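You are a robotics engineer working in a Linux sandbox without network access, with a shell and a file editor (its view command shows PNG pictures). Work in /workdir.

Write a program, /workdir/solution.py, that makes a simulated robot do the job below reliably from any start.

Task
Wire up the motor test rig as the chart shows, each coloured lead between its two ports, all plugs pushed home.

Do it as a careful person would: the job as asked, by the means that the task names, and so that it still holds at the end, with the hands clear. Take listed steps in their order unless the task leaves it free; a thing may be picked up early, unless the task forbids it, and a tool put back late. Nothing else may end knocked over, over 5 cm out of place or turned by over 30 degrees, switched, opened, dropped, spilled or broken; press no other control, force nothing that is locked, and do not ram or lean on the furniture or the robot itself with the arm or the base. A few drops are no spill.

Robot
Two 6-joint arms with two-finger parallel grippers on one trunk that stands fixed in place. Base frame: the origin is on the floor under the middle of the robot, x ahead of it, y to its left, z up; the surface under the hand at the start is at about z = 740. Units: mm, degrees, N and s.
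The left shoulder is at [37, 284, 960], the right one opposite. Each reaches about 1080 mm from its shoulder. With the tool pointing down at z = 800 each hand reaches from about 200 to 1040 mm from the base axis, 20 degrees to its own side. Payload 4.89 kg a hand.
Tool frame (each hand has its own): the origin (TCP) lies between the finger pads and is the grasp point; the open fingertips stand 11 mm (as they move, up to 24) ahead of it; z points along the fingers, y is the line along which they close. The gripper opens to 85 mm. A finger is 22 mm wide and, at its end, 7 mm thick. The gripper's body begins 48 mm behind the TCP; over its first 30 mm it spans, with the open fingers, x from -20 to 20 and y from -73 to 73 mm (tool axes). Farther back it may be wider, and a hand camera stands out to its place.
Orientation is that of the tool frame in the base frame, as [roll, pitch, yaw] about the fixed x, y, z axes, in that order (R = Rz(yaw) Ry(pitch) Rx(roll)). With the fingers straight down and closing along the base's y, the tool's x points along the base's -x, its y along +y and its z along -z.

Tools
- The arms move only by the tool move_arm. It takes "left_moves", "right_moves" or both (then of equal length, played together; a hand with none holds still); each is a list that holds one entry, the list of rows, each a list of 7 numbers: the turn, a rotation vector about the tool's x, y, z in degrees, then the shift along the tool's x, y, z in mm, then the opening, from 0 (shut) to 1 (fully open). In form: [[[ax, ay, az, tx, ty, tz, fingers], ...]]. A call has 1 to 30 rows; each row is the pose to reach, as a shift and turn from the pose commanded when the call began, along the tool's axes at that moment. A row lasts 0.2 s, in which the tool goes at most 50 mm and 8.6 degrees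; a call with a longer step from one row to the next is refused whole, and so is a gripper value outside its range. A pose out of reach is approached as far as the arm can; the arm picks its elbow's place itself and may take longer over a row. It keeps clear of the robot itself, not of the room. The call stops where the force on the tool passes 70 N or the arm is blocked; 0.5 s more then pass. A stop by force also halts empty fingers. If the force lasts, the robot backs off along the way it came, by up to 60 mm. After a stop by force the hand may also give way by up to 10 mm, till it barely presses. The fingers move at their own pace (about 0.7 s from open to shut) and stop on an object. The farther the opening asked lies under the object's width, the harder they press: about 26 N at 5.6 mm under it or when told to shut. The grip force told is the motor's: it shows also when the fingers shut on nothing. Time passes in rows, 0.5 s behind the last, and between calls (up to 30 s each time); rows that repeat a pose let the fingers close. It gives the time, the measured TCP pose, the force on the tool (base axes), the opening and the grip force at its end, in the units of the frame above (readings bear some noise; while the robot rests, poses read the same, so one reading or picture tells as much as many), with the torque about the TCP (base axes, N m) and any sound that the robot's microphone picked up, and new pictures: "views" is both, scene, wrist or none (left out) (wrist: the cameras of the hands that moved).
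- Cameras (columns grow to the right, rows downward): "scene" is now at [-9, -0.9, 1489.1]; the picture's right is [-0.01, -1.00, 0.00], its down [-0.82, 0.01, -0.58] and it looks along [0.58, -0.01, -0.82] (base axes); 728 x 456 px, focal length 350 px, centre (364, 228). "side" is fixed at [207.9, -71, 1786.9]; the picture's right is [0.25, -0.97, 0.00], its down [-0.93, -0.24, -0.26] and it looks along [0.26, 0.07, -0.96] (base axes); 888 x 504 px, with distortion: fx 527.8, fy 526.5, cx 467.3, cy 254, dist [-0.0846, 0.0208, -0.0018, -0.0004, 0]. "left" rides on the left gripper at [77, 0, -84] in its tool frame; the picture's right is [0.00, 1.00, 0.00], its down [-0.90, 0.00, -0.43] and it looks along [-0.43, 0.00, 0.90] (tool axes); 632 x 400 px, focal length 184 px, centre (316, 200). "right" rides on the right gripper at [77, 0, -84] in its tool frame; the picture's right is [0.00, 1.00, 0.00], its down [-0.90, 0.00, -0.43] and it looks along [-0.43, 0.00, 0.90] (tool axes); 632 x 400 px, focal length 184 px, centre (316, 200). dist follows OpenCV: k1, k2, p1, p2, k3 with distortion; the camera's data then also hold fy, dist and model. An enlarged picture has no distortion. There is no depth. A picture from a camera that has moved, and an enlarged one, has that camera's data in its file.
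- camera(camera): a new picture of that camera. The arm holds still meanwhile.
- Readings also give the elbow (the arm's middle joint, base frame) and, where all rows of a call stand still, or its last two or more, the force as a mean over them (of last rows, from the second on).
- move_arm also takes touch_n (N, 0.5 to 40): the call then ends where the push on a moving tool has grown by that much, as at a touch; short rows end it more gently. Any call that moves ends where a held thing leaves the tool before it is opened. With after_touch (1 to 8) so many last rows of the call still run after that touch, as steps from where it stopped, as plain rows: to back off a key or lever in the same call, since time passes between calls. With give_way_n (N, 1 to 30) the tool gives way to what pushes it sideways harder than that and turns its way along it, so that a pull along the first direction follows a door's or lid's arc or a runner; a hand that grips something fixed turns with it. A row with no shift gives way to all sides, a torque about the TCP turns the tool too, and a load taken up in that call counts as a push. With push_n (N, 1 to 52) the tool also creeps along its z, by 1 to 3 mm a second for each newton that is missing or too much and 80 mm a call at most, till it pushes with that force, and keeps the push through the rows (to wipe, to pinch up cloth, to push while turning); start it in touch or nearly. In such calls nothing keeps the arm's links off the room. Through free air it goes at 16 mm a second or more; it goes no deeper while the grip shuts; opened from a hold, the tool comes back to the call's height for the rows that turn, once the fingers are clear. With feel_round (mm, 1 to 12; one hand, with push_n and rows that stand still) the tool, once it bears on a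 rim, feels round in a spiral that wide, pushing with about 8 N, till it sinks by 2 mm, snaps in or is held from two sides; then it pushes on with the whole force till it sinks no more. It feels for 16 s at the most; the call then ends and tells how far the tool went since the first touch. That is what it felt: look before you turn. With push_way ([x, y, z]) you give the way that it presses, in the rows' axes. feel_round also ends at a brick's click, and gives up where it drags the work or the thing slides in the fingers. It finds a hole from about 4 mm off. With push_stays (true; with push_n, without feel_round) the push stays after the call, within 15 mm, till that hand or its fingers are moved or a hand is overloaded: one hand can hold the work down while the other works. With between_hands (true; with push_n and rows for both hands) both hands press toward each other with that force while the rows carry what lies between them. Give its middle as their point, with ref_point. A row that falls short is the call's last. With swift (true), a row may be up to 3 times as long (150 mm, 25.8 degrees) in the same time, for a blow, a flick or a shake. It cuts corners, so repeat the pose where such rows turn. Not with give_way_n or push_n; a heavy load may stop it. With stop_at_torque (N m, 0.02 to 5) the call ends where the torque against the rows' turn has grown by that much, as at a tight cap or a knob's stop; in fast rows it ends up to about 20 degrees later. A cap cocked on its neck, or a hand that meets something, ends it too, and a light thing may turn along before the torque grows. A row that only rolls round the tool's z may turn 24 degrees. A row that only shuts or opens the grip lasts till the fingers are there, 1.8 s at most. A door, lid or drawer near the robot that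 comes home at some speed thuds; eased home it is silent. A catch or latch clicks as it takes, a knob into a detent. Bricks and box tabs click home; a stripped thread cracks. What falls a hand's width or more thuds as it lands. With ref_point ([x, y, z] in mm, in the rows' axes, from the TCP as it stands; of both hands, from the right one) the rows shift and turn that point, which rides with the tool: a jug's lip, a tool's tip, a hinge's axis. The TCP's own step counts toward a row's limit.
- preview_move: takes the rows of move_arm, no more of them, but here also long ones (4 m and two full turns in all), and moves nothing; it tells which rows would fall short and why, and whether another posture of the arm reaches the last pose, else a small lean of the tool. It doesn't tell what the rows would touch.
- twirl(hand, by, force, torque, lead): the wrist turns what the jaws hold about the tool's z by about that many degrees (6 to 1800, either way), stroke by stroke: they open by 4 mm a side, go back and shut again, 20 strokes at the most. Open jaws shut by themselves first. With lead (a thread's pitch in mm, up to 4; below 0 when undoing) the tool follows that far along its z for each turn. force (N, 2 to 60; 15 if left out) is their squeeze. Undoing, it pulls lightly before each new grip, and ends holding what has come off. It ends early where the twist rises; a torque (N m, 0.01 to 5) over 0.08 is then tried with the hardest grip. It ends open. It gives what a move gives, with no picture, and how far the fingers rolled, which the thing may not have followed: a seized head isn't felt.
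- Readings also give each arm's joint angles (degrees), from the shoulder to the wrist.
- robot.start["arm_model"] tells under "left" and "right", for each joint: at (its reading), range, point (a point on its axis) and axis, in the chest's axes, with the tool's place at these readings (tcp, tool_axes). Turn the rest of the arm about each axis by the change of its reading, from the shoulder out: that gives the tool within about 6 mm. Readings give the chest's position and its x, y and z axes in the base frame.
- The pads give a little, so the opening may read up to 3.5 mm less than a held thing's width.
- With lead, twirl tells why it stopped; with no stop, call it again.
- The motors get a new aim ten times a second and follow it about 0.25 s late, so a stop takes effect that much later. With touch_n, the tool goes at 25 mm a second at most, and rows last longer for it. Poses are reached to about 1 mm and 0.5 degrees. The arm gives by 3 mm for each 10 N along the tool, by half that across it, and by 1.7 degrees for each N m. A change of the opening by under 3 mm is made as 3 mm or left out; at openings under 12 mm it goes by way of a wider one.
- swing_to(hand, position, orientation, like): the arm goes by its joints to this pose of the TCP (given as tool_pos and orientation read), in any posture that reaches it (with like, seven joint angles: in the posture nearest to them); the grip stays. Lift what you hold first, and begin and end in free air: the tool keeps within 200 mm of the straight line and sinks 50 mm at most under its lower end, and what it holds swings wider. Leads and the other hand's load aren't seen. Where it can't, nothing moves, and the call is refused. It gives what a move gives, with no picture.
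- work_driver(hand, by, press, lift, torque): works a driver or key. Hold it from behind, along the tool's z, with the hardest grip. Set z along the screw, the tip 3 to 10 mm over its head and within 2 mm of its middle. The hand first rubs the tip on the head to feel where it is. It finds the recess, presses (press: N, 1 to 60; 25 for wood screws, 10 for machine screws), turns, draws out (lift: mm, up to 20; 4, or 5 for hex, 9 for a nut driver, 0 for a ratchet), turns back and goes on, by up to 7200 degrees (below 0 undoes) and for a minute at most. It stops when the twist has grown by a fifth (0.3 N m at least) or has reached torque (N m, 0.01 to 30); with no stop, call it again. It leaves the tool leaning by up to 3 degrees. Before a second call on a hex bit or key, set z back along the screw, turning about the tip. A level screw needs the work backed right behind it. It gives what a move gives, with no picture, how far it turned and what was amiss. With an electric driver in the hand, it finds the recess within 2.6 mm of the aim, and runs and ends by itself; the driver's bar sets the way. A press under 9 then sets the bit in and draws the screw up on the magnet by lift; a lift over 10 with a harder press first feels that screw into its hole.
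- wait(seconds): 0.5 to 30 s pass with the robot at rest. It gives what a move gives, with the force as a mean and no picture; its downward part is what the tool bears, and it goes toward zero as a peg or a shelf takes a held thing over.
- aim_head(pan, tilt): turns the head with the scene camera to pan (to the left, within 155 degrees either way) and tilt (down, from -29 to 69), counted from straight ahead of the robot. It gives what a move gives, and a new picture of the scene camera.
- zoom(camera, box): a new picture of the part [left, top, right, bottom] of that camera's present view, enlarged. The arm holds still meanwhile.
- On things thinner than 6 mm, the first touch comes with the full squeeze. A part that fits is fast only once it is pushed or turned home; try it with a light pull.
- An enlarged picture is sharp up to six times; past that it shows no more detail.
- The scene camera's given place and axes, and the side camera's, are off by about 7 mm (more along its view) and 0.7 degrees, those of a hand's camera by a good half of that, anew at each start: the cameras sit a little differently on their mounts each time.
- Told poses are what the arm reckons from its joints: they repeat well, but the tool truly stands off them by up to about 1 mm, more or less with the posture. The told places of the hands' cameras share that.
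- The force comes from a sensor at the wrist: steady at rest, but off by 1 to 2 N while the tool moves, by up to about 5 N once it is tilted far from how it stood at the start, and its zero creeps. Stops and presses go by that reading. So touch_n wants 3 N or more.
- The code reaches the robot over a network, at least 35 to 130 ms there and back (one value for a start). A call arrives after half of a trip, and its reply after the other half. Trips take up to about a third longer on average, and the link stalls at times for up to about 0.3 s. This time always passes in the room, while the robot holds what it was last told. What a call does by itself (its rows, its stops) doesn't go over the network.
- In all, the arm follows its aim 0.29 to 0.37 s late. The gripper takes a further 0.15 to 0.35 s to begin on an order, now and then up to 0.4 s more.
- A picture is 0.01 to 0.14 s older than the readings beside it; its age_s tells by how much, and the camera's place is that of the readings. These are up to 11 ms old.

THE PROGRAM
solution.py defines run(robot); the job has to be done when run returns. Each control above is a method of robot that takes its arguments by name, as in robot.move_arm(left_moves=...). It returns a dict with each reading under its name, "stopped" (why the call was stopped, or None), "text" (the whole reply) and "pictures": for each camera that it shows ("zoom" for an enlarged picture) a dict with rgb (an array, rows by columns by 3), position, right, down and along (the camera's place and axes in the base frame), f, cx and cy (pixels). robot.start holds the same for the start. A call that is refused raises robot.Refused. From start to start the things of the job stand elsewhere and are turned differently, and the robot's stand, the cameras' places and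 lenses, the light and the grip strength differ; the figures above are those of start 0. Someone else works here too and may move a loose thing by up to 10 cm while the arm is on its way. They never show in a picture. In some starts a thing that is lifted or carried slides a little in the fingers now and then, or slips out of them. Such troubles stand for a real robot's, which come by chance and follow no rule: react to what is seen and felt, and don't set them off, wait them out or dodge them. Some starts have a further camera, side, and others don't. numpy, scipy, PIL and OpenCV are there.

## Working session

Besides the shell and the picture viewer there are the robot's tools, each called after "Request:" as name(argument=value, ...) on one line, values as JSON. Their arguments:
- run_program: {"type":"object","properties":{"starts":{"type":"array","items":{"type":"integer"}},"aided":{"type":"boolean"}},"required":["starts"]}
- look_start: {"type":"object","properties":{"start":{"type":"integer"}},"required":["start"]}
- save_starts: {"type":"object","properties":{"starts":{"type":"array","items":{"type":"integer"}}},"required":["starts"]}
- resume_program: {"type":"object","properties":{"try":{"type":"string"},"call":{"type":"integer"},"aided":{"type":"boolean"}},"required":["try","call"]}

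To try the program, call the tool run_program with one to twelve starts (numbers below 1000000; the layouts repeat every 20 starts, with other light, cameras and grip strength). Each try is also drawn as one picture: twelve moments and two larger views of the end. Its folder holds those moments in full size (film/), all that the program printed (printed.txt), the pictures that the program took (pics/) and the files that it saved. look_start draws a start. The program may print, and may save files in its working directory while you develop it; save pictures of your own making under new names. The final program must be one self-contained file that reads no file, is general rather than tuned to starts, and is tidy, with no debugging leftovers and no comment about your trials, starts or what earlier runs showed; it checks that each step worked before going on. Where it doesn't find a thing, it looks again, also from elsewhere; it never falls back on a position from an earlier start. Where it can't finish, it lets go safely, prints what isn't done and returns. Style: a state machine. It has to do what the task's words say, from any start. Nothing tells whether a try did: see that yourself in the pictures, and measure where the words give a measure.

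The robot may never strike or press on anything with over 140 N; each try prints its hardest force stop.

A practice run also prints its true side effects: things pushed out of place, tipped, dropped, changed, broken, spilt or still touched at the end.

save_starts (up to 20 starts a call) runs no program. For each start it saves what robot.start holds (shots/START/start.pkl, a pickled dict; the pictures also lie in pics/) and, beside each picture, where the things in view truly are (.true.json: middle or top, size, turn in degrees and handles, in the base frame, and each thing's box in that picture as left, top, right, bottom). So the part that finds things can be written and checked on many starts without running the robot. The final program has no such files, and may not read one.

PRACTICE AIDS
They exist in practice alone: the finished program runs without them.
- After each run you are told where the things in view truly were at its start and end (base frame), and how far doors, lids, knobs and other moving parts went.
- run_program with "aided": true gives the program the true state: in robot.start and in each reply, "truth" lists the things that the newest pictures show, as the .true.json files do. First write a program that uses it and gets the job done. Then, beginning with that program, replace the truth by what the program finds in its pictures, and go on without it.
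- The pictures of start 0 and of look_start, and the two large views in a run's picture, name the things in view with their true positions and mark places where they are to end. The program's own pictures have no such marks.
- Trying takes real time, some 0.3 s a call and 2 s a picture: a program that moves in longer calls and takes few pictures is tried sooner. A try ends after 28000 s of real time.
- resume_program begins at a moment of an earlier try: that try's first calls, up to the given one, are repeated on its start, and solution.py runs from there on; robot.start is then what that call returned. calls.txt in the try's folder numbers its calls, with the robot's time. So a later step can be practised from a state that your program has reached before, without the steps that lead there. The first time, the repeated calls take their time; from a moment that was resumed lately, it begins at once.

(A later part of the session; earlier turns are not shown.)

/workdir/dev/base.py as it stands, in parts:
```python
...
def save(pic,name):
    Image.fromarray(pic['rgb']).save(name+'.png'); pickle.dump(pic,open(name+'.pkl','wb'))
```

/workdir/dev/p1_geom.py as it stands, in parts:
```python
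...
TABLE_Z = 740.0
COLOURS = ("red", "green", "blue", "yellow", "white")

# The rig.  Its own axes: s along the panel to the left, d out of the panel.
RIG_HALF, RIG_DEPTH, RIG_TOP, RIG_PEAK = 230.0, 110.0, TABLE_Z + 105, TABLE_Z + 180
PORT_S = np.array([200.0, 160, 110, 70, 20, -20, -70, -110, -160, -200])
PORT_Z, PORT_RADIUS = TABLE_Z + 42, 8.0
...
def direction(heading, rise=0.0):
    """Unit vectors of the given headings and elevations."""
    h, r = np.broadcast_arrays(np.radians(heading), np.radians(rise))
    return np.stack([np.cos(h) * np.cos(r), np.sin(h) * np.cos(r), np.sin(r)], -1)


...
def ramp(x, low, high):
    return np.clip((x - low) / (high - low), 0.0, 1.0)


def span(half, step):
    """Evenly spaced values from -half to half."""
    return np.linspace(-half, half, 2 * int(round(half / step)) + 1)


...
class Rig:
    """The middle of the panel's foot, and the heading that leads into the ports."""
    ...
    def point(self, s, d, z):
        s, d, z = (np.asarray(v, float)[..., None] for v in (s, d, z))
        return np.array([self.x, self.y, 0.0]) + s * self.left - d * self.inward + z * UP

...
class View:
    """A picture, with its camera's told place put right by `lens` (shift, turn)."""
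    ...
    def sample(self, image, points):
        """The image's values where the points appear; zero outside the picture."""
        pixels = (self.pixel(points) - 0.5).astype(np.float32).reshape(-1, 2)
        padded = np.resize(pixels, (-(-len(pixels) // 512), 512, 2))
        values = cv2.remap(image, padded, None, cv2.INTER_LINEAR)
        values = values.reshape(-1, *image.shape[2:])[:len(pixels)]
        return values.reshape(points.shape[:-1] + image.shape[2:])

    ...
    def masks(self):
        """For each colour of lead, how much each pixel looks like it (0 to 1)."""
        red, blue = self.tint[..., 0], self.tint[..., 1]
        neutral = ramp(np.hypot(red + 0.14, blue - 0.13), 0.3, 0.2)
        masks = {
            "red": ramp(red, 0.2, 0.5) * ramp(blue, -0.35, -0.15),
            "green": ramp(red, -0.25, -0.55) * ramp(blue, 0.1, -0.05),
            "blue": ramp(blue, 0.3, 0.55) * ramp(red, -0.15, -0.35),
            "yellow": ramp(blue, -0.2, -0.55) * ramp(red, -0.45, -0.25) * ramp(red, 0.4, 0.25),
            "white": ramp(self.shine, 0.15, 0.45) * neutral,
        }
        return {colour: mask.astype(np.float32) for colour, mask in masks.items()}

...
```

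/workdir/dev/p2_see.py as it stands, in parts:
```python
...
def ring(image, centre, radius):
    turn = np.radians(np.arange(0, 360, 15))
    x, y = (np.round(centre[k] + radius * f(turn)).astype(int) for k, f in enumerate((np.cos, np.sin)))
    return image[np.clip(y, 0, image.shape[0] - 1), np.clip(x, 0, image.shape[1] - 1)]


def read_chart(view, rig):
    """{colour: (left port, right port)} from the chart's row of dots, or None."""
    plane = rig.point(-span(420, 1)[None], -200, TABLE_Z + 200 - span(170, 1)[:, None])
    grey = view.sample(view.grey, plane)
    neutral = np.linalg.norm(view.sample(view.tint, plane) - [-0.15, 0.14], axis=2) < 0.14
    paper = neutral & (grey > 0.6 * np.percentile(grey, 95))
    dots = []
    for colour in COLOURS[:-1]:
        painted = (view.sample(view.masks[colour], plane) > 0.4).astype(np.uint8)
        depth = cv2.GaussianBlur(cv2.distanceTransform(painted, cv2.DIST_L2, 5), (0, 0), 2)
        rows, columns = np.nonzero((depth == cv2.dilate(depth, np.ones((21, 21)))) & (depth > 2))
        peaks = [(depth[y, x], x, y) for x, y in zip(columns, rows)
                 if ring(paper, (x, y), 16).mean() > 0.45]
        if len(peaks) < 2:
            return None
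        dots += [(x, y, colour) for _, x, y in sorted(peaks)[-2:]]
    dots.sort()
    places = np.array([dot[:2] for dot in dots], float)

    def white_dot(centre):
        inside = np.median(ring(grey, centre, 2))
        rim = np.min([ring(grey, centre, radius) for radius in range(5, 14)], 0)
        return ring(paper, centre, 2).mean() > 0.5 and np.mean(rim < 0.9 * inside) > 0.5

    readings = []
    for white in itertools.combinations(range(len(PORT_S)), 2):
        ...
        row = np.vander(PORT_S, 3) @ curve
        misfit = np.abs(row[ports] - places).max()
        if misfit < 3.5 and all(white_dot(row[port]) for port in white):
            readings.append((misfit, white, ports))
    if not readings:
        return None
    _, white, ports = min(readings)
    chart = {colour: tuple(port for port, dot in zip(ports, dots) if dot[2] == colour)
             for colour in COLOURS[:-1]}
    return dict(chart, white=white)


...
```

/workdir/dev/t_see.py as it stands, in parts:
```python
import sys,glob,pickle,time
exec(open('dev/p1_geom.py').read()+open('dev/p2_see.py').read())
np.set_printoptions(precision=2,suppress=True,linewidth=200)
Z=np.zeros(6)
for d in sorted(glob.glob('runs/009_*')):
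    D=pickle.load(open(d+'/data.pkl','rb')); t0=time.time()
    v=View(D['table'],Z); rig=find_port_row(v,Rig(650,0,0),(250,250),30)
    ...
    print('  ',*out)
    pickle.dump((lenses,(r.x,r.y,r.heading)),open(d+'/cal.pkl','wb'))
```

View /workdir/out/m.png

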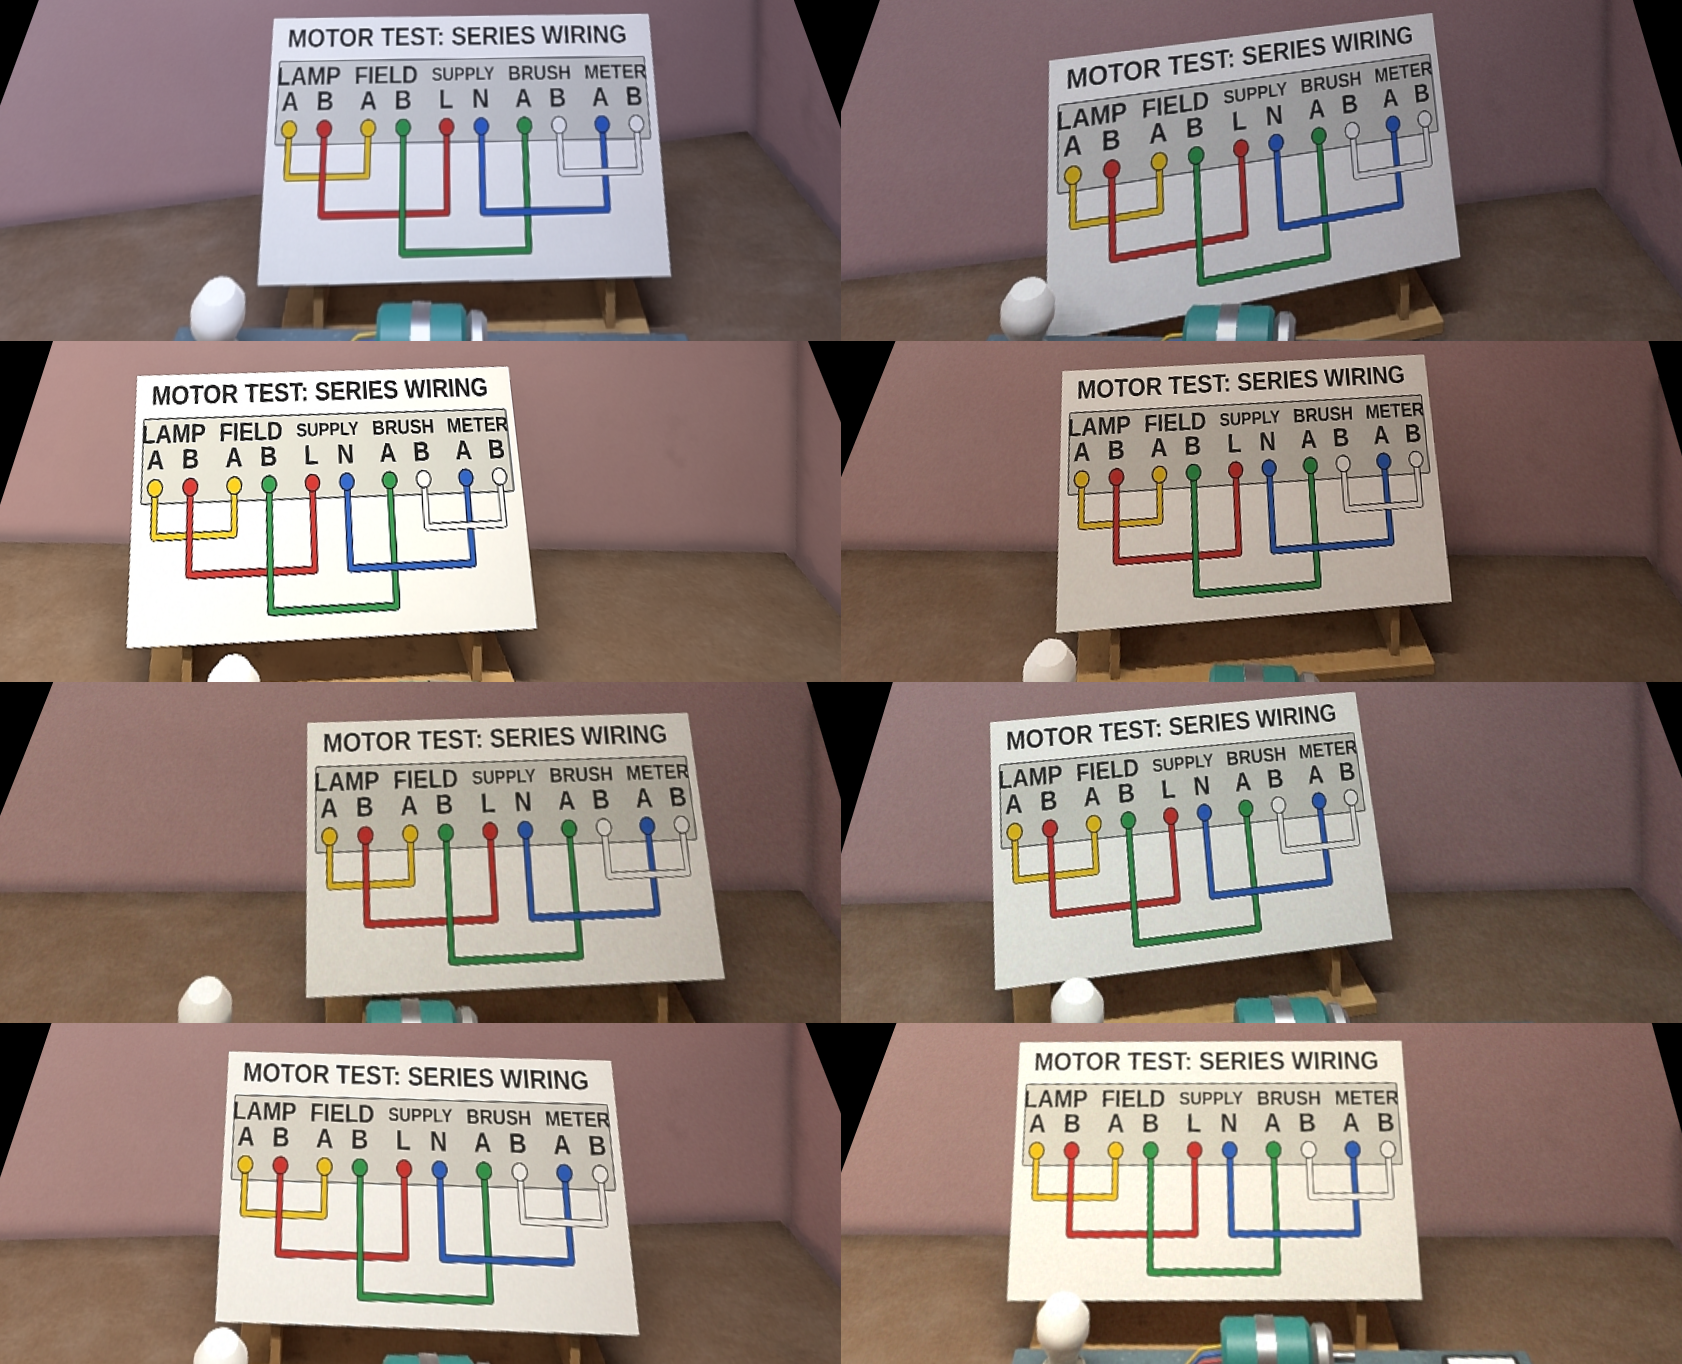

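View /workdir/start0/pics/000_scene.png

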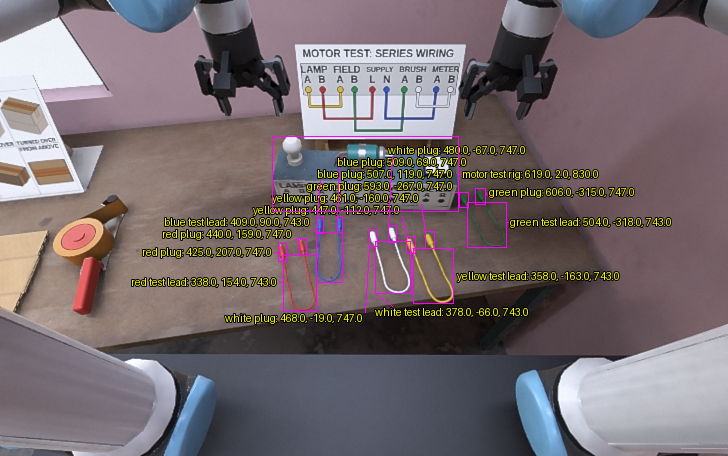

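```bash
cd /workdir && cat > dev/t_chart.py <<'E'
import sys,glob,pickle,time
exec(open('dev/p1_geom.py').read()+open('dev/p2_see.py').read())
from PIL import Image
np.set_printoptions(precision=2,suppress=True,linewidth=200)
Z=np.zeros(6); ims=[]
for d in sorted(glob.glob('runs/009_*')):
    D=pickle.load(open(d+'/data.pkl','rb'))
    if 'chart' not in D: continue
    l,r=pickle.load(open(d+'/cal.pkl','rb')); rig=Rig(*r); view=View(D['chart'],Z)
    plane = rig.point(-span(420, 1)[None], -200, TABLE_Z + 200 - span(170, 1)[:, None])
    light=view.sample(view.light,plane); grey=view.sample(view.grey,plane)
    bright=(grey>0.8*np.percentile(grey,92)).astype(np.uint8)
    n,lab,st,_=cv2.connectedComponentsWithStats(bright); k=1+st[1:,4].argmax()
    paper=lab==k
    hull=cv2.fillConvexPoly(np.zeros_like(bright),cv2.convexHull(cv2.findNonZero(paper.astype(np.uint8))),1)
    t=light[...,::2]-light[...,1:2]; t=t-np.median(t[paper],0)
    im=view.sample(view.rgb,plane)*hull[...,None]; ims.append(im)
    sat=np.linalg.norm(t,axis=2)*hull
    depth=cv2.GaussianBlur(cv2.distanceTransform((sat>0.3).astype(np.uint8),cv2.DIST_L2,5),(0,0),2)
    rows,cols=np.nonzero((depth==cv2.dilate(depth,np.ones((21,21))))&(depth>2))
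    pk=sorted([(depth[y,x],x,y) for x,y in zip(cols,rows)])[::-1][:11]
    print(d,[ (round(float(p[0]),1)) for p in pk]); print('   ',*[t[y,x] for _,x,y in sorted(pk[:8],key=lambda p:p[1])])
Image.fromarray(np.vstack([np.hstack(ims[i:i+2]) for i in range(0,len(ims),2)])).save('out/m.png')
E
python dev/t_chart.py
```

```text
runs/009_start0 [5.9, 5.8, 5.7, 5.6, 5.5, 5.5, 5.4, 5.3, 4.1, 3.8, 3.5]
    [ 0.18 -1.57] [ 1.21 -0.03] [ 0.18 -1.56] [-1.01 -0.59] [ 1.22 -0.04] [-0.65  0.68] [-1.01 -0.59] [-0.67  0.7 ]
runs/009_start12 [6.6, 6.3, 6.2, 5.9, 5.7, 5.4, 5.3, 5.1, 4.3, 3.6, 3.5]
    [ 0.18 -1.67] [ 1.24 -0.05] [ 0.18 -1.65] [-1.03 -0.6 ] [ 1.24 -0.05] [-0.68  0.71] [-1.05 -0.61] [-0.69  0.71]
runs/009_start13 [5.8, 5.8, 5.7, 5.6, 5.5, 5.4, 5.2, 5.2, 3.8, 3.7, 3.4]
    [ 0.18 -1.72] [ 1.23 -0.09] [ 0.18 -1.76] [-0.99 -0.64] [ 1.23 -0.09] [-0.64  0.65] [-1.   -0.64] [-0.65  0.66]
runs/009_start15 [5.7, 5.5, 5.5, 5.5, 5.4, 5.1, 5.0, 5.0, 3.8, 3.5, 3.1]
    [ 0.18 -1.63] [ 1.23 -0.08] [ 0.18 -1.68] [-0.99 -0.62] [ 1.21 -0.06] [-0.63  0.71] [-0.99 -0.62] [-0.63  0.69]
runs/009_start2 [6.2, 6.2, 6.0, 5.8, 5.7, 5.7, 5.5, 5.3, 4.0, 3.8, 3.5]
    [ 0.19 -1.83] [ 1.22 -0.05] [ 0.18 -1.84] [-1.03 -0.63] [ 1.23 -0.08] [-0.69  0.7 ] [-1.02 -0.65] [-0.65  0.7 ]
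runs/009_start3 [17.8, 10.7, 6.0, 5.9, 5.7, 5.6, 5.4, 5.3, 5.1, 4.9, 3.9]
    [ 0.18 -1.68] [ 0.24 -0.35] [ 1.21 -0.06] [ 0.18 -1.63] [ 0.37 -0.35] [-1.02 -0.6 ] [ 1.22 -0.07] [-1.   -0.61]
runs/009_start6 [6.1, 6.1, 5.9, 5.8, 5.8, 5.8, 5.5, 5.4, 4.1, 3.6, 3.4]
    [ 0.18 -1.73] [ 1.23 -0.08] [ 0.18 -1.69] [-0.97 -0.62] [ 1.22 -0.08] [-0.63  0.67] [-1.   -0.64] [-0.63  0.69]
runs/009_start7 [15.9, 5.9, 5.9, 5.7, 5.6, 5.6, 5.6, 5.3, 5.2, 5.0, 3.8]
    [ 0.18 -1.71] [ 1.17 -0.08] [ 0.42 -0.41] [ 0.18 -1.66] [-0.96 -0.61] [ 1.19 -0.08] [-0.97 -0.63] [-0.62  0.68]
```

```bash
cd /workdir && python - <<'E'
import re
s=open('dev/p2_see.py').read()
a=s.index('def read_chart'); b=s.index('    dots.sort()')
s=s[:a]+'''def read_chart(view, rig):
    """{colour: (left port, right port)} from the chart's row of dots, or None."""
    plane = rig.point(-span(420, 1)[None], -200, TABLE_Z + 200 - span(170, 1)[:, None])
    grey, tint = view.sample(view.grey, plane), view.sample(view.tint, plane)
    tint -= np.median(tint[grey >= np.percentile(grey, 88)], 0)
    paper = np.linalg.norm(tint, axis=2) < 0.13
    dots = []
    for colour, ink in INKS.items():
        painted = np.linalg.norm(tint - ink, axis=2) < 0.55 * np.linalg.norm(ink)
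        depth = cv2.distanceTransform(painted.astype(np.uint8), cv2.DIST_L2, 5)
        depth = cv2.GaussianBlur(depth, (0, 0), 2)
        rows, columns = np.nonzero((depth == cv2.dilate(depth, np.ones((21, 21)))) & (depth > 2))
        peaks = [(depth[y, x], x, y) for x, y in zip(columns, rows)
                 if ring(paper, (x, y), 16).mean() > 0.45]
        if len(peaks) < 2:
            return None
        dots += [(x, y, colour) for _, x, y in sorted(peaks)[-2:]]
'''+s[b:]
s=s.replace("for colour in COLOURS[:-1]}","for colour in INKS}")
open('dev/p2_see.py','w').write(s)
s=open('dev/p1_geom.py').read()
s=s.replace('''COLOURS = ("red", "green", "blue", "yellow", "white")
''','''COLOURS = ("red", "green", "blue", "yellow", "white")

# The chart's inks against its paper: the logarithms of red and of blue over green.
INKS = {"red": (1.22, -0.06), "green": (-1.0, -0.62), "blue": (-0.65, 0.69), "yellow": (0.18, -1.68)}
''')
s=s.replace("ramp(blue, -0.2, -0.55) * ramp(red, -0.45","ramp(blue, -0.4, -0.8) * ramp(red, -0.45")
open('dev/p1_geom.py','w').write(s)
E
python dev/t_see.py 2>&1 | grep -v "^    [lr]" | cut -c1-330
python - <<'E'
import pickle,glob,json,numpy as np
D=pickle.load(open('/workdir/runs/009_start0/data.pkl','rb')); print({k:v['rgb'].shape for k,v in D.items()})
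S=pickle.load(open('/workdir/shots/0/start.pkl','rb')); print([ (j['at'],j['range']) for j in S['arm_model']['left']['joints']] if 'joints' in S['arm_model']['left'] else S['arm_model']['left'])
for i in range(20):
    T=json.load(open(glob.glob(f'/workdir/shots/{i}/pics/*scene.true.json')[0]))
    T=T if isinstance(T,list) else T.get('things',T)
    print(i,sorted({round(o['centre'][2],1) for o in T if 'plug' in o['name']}),end='; ')
E
```

```text
runs/009_start0 [585.36 -10.63  -3.  ] [] 0.5
  scene ports 10 chart {'red': (1, 4), 'green': (3, 6), 'blue': (5, 8), 'yellow': (0, 2), 'white': (7, 9)}
   scene [-4.38  3.95 -7.85 -0.72 -0.46 -0.61] 0.09026609981344742
   r(-0.6,0.7,0|0.91) r(-1.1,0.9,0|0.91) r(-98.7,-11.6,-5|0.44) r(60.3,2.0,174|0.44) g(-2.3,0.9,-1|0.94) g(-2.6,1.6,0|0.91) b(-1.2,0.5,0|0.98) b(-1.6,0.6,1|0.97) y(-2.8,1.4,0|0.92) y(-2.4,1.1,0|0.90) w(0.0,0.5,1|0.86) w(-0.2,0.5,-1|0.82) w(-60.1,-9.4,-6|0.45) 0.7
   r(-1.4,0.9,0|1.00) r(-1.2,0.8,0|0.92) r(76.8,-4.0,-176|0.42) g(-2.5,0.9,0|1.00) g(-2.6,0.6,0|1.00) b(-2.1,0.6,0|1.00) b(-2.3,0.6,0|1.00) y(-2.3,1.1,0|1.00) y(-2.3,1.1,0|1.00) w(-1.4,-0.0,0|0.99) w(-1.3,1.5,1|0.89) w(78.4,-7.5,-172|0.45)
runs/009_start1 [634.11   6.28  -1.  ] [] 0.5
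  scene ports 10 chart None
runs/009_start12 [736.39  46.65  -5.  ] [] 0.5
  scene ports 10 chart {'red': (1, 4), 'green': (3, 6), 'blue': (5, 8), 'yellow': (0, 2), 'white': (7, 9)}
   scene [ 4.04 -1.08  4.65  0.09  0.38 -0.75] 0.133583769087683
   r(-3.5,0.8,0|0.90) r(-3.4,1.0,0|0.87) r(146.9,-29.2,-167|0.44) r(99.1,-6.7,-175|0.43) r(-55.4,6.2,2|0.43) g(-2.6,0.4,0|0.92) g(-2.3,-0.4,-1|0.92) g(84.0,-8.2,-172|0.44) b(-3.0,0.1,1|0.97) b(-3.3,-0.3,0|0.96) b(-119.7,-0.6,0|0.44) y(-3.6,0.8,1|0.87) y(-3.7,0.5,0|0.86) w(-1.6,0.3,-1|0.90) w(-1.2,0.6,-1|0.89) 0.6
   r(-3.0,1.3,0|1.00) r(-2.3,1.4,0|1.00) r(75.6,4.8,172|0.43) g(-3.1,0.0,-1|1.00) g(-3.8,0.5,0|1.00) g(-59.9,-8.4,-5|0.43) b(-2.3,-0.3,0|1.00) b(-2.7,-0.5,0|1.00) b(78.7,-6.2,-173|0.42) y(-4.0,0.4,0|1.00) y(-3.5,0.5,1|1.00) y(70.9,5.4,172|0.43) w(-2.7,0.1,0|0.99) w(-3.7,0.6,1|0.99)
runs/009_start13 [567.56 -60.06   8.  ] [] 0.5
  scene ports 10 chart {'red': (1, 4), 'green': (3, 6), 'blue': (5, 8), 'yellow': (0, 2), 'white': (7, 9)}
   scene [-1.45 -1.71 -6.68  0.37  0.25 -0.55] 0.08464248478501465
   r(-2.1,-0.2,0|0.93) r(-1.2,-0.4,0|0.93) r(-62.6,8.5,6|0.43) g(-1.7,-1.5,-2|0.94) g(-1.4,-1.0,-2|0.93) g(140.0,53.1,155|0.45) b(-1.7,-0.8,1|0.99) b(-1.4,-0.6,0|0.98) b(122.3,-8.6,-175|0.49) y(-2.5,-0.3,-1|0.89) y(-2.7,-0.4,0|0.87) w(-0.7,-0.2,0|0.98) w(0.1,-0.8,-1|0.98) 0.6
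   r(-1.6,-0.1,0|1.00) r(-1.1,-0.0,0|0.99) r(74.2,7.0,171|0.42) g(-2.2,-0.9,0|1.00) g(-1.7,-0.3,0|1.00) b(-1.5,-0.0,0|1.00) b(-2.3,-0.4,0|1.00) b(73.6,6.7,172|0.43) y(-2.4,-0.0,0|1.00) y(-2.3,-0.3,-1|1.00) w(-2.0,0.3,1|1.00) w(-0.6,-0.5,0|1.00) w(74.7,-6.3,-172|0.46)
runs/009_start14 [688.99  17.98  -3.  ] [] 0.5
  scene ports 10 chart None
runs/009_start15 [619.55  44.19   8.  ] [] 0.5
  scene ports 10 chart {'red': (1, 4), 'green': (3, 6), 'blue': (5, 8), 'yellow': (0, 2), 'white': (7, 9)}
   scene [ 5.57 -1.04 -9.97  0.18  0.29 -0.34] 0.12124952576655029
   r(-3.3,-1.4,0|0.94) r(-3.6,-0.8,0|0.92) r(122.2,11.1,174|0.44) g(-2.4,0.3,0|0.94) g(-2.9,0.5,0|0.94) g(-111.9,15.1,8|0.45) b(-3.6,-0.0,0|0.98) b(-4.1,0.7,0|0.96) b(112.8,21.6,164|0.49) y(-3.6,-0.9,178|0.80) y(-3.5,-0.5,-180|0.76) w(-2.1,0.7,0|0.93) w(-1.4,0.9,-1|0.89) w(129.7,-24.1,-166|0.49) w(451.1,194.2,126|0.47) 0.6
   r(-3.1,0.6,0|1.00) r(-3.0,0.1,0|1.00) g(-2.0,0.4,0|1.00) g(-2.0,0.3,0|1.00) g(71.9,-6.5,-172|0.44) g(-53.2,-9.1,-6|0.43) b(-3.3,0.1,0|1.00) b(-3.5,1.1,1|0.99) y(-2.8,0.2,-180|0.99) y(-4.0,0.4,179|0.96) y(49.2,-51.9,49|0.42) w(-2.7,0.4,0|0.99) w(-3.2,-0.1,0|0.99) w(-69.6,-8.2,-4|0.43)
runs/009_start2 [627.    42.93   9.  ] [] 0.5
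  scene ports 10 chart {'red': (1, 4), 'green': (3, 6), 'blue': (5, 8), 'yellow': (0, 2), 'white': (7, 9)}
   scene [ 3.47 -0.53 -2.22  0.06  0.41  0.22] 0.08768411774578673
   r(-0.7,0.6,1|0.91) r(-0.6,0.6,1|0.88) g(-1.4,-0.4,0|0.95) g(-1.8,-0.3,0|0.94) g(124.7,5.3,177|0.45) b(-1.4,0.5,0|0.98) b(-0.7,0.6,0|0.97) y(-2.6,-0.1,0|0.88) y(-1.5,-0.2,0|0.87) w(-0.2,-0.0,0|0.92) w(0.0,-0.3,0|0.90) w(124.1,6.6,177|0.52) 0.6
   r(-1.0,1.0,0|1.00) r(-1.2,0.7,0|1.00) g(-2.2,-0.1,0|1.00) g(-1.7,-0.2,0|1.00) b(-1.5,0.1,-1|1.00) b(-0.8,0.2,0|1.00) y(-1.9,0.1,-1|1.00) y(-2.1,0.4,-1|0.99) y(81.0,-7.7,-173|0.42) w(-2.3,0.0,1|1.00) w(-1.5,0.3,1|0.99)
runs/009_start3 [676.29 -68.48  10.  ] [] 0.5
  scene ports 10 chart {'red': (1, 4), 'green': (3, 6), 'blue': (5, 8), 'yellow': (0, 2), 'white': (7, 9)}
   scene [-0.09 -0.94 -2.64  0.09 -0.1   1.  ] 0.1129015744179943
   r(-2.5,0.1,-1|0.92) r(-2.1,1.0,1|0.91) r(143.3,-12.2,-174|0.55) r(125.4,-7.2,-176|0.51) g(-3.0,0.1,-1|0.95) g(-3.4,-0.2,-1|0.95) g(134.2,-15.4,-174|0.45) b(-2.5,-0.1,0|0.98) b(-1.6,0.5,0|0.98) y(-3.5,0.7,-1|0.85) y(-3.8,0.3,-2|0.84) w(-1.0,-0.0,0|0.93) w(-1.8,0.5,0|0.92) 0.6
   r(-3.0,-0.0,-1|1.00) r(-2.7,0.9,0|1.00) g(-2.9,-0.2,0|1.00) g(-2.5,0.0,-1|1.00) g(79.8,-7.2,-173|0.44) b(-3.2,-0.2,0|1.00) b(-2.7,0.3,0|1.00) b(-64.8,-1.1,5|0.45) y(-2.9,-0.1,0|1.00) y(-2.7,-0.1,0|1.00) y(80.7,7.4,171|0.45) w(-3.2,0.2,0|1.00) w(-3.0,-0.1,-1|0.99)
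runs/009_start5 [713.03 -17.4    8.  ] [] 0.5
  scene ports 10 chart None
runs/009_start6 [573.44 -42.84   5.  ] [] 0.5
  scene ports 10 chart {'red': (1, 4), 'green': (3, 6), 'blue': (5, 8), 'yellow': (0, 2), 'white': (7, 9)}
   scene [-0.12 -1.   -0.51  0.21  0.31 -0.38] 0.07881683068368776
   r(-1.8,0.8,0|0.91) r(-1.3,0.5,-1|0.86) r(133.8,-22.8,-168|0.49) r(11.1,-158.7,-99|0.44) r(142.8,-38.0,-162|0.42) g(-1.2,0.3,-1|0.95) g(-1.6,-0.2,-1|0.94) b(-2.2,0.8,0|0.98) b(-1.5,0.8,1|0.95) b(-121.1,14.3,9|0.48) b(-48.7,9.5,5|0.45) y(-2.3,0.4,-1|0.89) y(-2.7,0.3,0|0.88) w(-1.0,1.1,0|0.91) w(-1.5,1.0,0|0.89) w(-88.0,-3.5,0|0
   r(-0.6,1.0,-1|1.00) r(-0.6,1.0,-1|0.99) r(79.1,-4.6,-176|0.45) g(-2.9,1.0,0|1.00) g(-2.4,1.3,0|1.00) g(79.3,-9.3,-172|0.44) b(-2.3,1.7,0|1.00) b(-2.2,1.3,0|1.00) y(-3.1,0.9,0|1.00) y(-2.9,1.1,-1|1.00) w(-1.8,1.5,0|1.00) w(-2.8,2.1,1|0.99) w(80.0,5.4,172|0.44)
runs/009_start7 [737.43  36.12   9.  ] [] 0.4
  scene ports 10 chart {'red': (1, 4), 'green': (3, 6), 'blue': (5, 8), 'yellow': (0, 2), 'white': (7, 9)}
   scene [ 3.87  0.28 10.5  -0.27 -0.1  -0.34] 0.12118046684497201
   r(-4.3,-2.5,0|0.80) r(-5.0,-3.2,0|0.77) g(-1.0,-0.5,0|0.95) g(-0.9,-0.2,0|0.94) g(127.1,8.7,176|0.48) b(-2.9,-1.3,1|0.95) b(-4.2,-1.1,1|0.89) w(-1.5,-0.5,0|0.90) w(-1.2,-0.6,2|0.85) w(124.3,3.6,179|0.50) 0.4
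   r(-3.4,-1.1,0|1.00) r(-2.6,-0.9,0|1.00) r(78.5,8.1,171|0.43) g(-2.2,-0.3,0|1.00) g(-2.2,-0.3,0|1.00) b(-3.0,-0.3,1|1.00) b(-1.9,-1.0,0|1.00) y(-2.7,-0.7,0|0.99) y(-3.2,-0.4,1|0.99) y(83.8,9.2,171|0.45) w(-3.0,-1.8,0|1.00) w(-3.5,-0.3,1|0.94) w(-56.9,-12.3,-7|0.42)
runs/009_start9 [620.28  53.18   6.  ] [] 0.5
  scene ports 10 chart None
{'scene': (456, 728, 3), 'table': (456, 728, 3), 'chart': (456, 728, 3), 'left0': (400, 632, 3), 'left1': (400, 632, 3), 'left2': (400, 632, 3), 'hover_red': (400, 632, 3), 'hover_white': (400, 632, 3), 'right0': (400, 632, 3), 'right1': (400, 632, 3), 'right2': (400, 632, 3), 'hover_green': (400, 632, 3), 'hover_yellow': (400, 632, 3), 'hover_blue': (400, 632, 3)}
{'at': [9.47, 0.12, 0.0, 97.55, 97.68, 90.01, 9.43], 'range': [[-170.0, 170.0], [-95.0, 112.0], [0.0, 0.0], [2.0, 164.0], [-66.0, 273.0], [-170.0, 170.0], [-175.0, 175.0]], 'point': [[60.0, 420.0, 0.0], [37.3, 283.9, 0.0], [37.3, 283.9, 0.0], [59.8, 412.9, 425.0], [443.0, 349.0, 372.7], [422.1, 223.8, 372.7], [520.7, 207.3, 272.7]], 'axis': [[0.0, 0.0, -1.0], [0.1645, 0.9864, 0.0], [0.0, 0.0, 0.0], [0.1645, 0.9864, 0.0], [-0.1645, -0.9864, 0.0], [0.9864, -0.1645, 0.0002], [-0.0002, -0.0001, 1.0]], 'slides': [False, False, False, False, False, False, False], 'tcp': [520.8, 207.3, 130.7], 'tool_axes': [[-1.0, 0.0007, -0.0002], [0.0007, 1.0, 0.0001], [0.0002, 0.0001, -1.0]]}
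0 [747.0]; 1 [747.0]; 2 [747.0]; 3 [747.0]; 4 [747.0]; 5 [747.0]; 6 [747.0]; 7 [747.0]; 8 [747.0]; 9 [747.0]; 10 [747.0]; 11 [747.0]; 12 [747.0]; 13 [747.0]; 14 [747.0]; 15 [747.0, 748.0]; 16 [747.0]; 17 [747.0]; 18 [747.0]; 19 [747.0]; 
```

```bash
cd /workdir && cat > dev/t3.py <<'E'
import sys,glob,pickle,time
exec(open('dev/p1_geom.py').read()+open('dev/p2_see.py').read())
from PIL import Image
np.set_printoptions(precision=2,suppress=True,linewidth=200)
ims=[]
for n in (7,15):
    D=pickle.load(open(f'runs/009_start{n}/data.pkl','rb')); l,r=pickle.load(open(f'runs/009_start{n}/cal.pkl','rb'))
    v=View(D['table'],l['scene'])
    m=np.dstack([v.masks['yellow'],v.masks['white'],v.masks['red']])*255
    ims.append(np.hstack([v.rgb,m.astype(np.uint8)]))
    for o in D['table']['truth']:
        if o['name']=='yellow plug':
            c=np.array(o['centre'],float); pts=c+span(9,1.5)[:,None]*direction(o['yaw'])
            print(v.sample(v.rgb,pts).T); print(v.sample(v.tint,pts).T)
Image.fromarray(np.vstack(ims)).save('out/m.png')
E
python dev/t3.py
```

```text
[[159 181 229 255 255 255 254 254 255 255 243 197 153]
 [128 151 207 246 253 253 254 253 254 248 221 166 121]
 [ 87  81 101 120 129 140 144 136 124 111  95  75  68]]
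[[-0.   -0.04 -0.1  -0.15 -0.18 -0.19 -0.19 -0.19 -0.19 -0.16 -0.11 -0.04  0.01]
 [-0.19 -0.36 -0.46 -0.48 -0.44 -0.39 -0.37 -0.41 -0.48 -0.56 -0.58 -0.51 -0.33]]
[[157 165 206 245 255 254 254 254 254 255 252 228 173]
 [126 131 173 219 242 252 254 254 252 250 235 197 137]
 [ 91  71  76  91 103 118 129 128 117 108  99  91  73]]
[[ 0.01  0.   -0.04 -0.09 -0.14 -0.18 -0.19 -0.19 -0.19 -0.17 -0.12 -0.06 -0.  ]
 [-0.15 -0.36 -0.54 -0.61 -0.6  -0.53 -0.48 -0.48 -0.53 -0.59 -0.6  -0.53 -0.38]]
[[ 96 122 182 199 212 224 227 221 213 205 189 142  81]
 [ 72  90 143 156 168 182 187 180 171 163 151 112  58]
 [ 43  33  48  37  46  64  69  59  47  43  52  48  27]]
[[ 0.04  0.04  0.02  0.01 -0.   -0.02 -0.03 -0.03 -0.01 -0.01 -0.    0.01  0.03]
 [-0.36 -0.69 -0.93 -1.07 -1.01 -0.87 -0.83 -0.9  -1.01 -1.   -0.87 -0.7  -0.46]]
[[ 84  81 132 165 185 199 211 220 222 227 218 152  88]
 [ 65  57  99 125 143 154 167 176 180 184 179 121  64]
 [ 48  25  33  27  28  34  44  53  59  71  81  56  33]]
[[ 0.04  0.07  0.05  0.04  0.03  0.02  0.   -0.01 -0.02 -0.03 -0.03  0.    0.03]
 [-0.18 -0.53 -0.89 -1.17 -1.3  -1.23 -1.09 -0.98 -0.88 -0.74 -0.62 -0.55 -0.37]]
```

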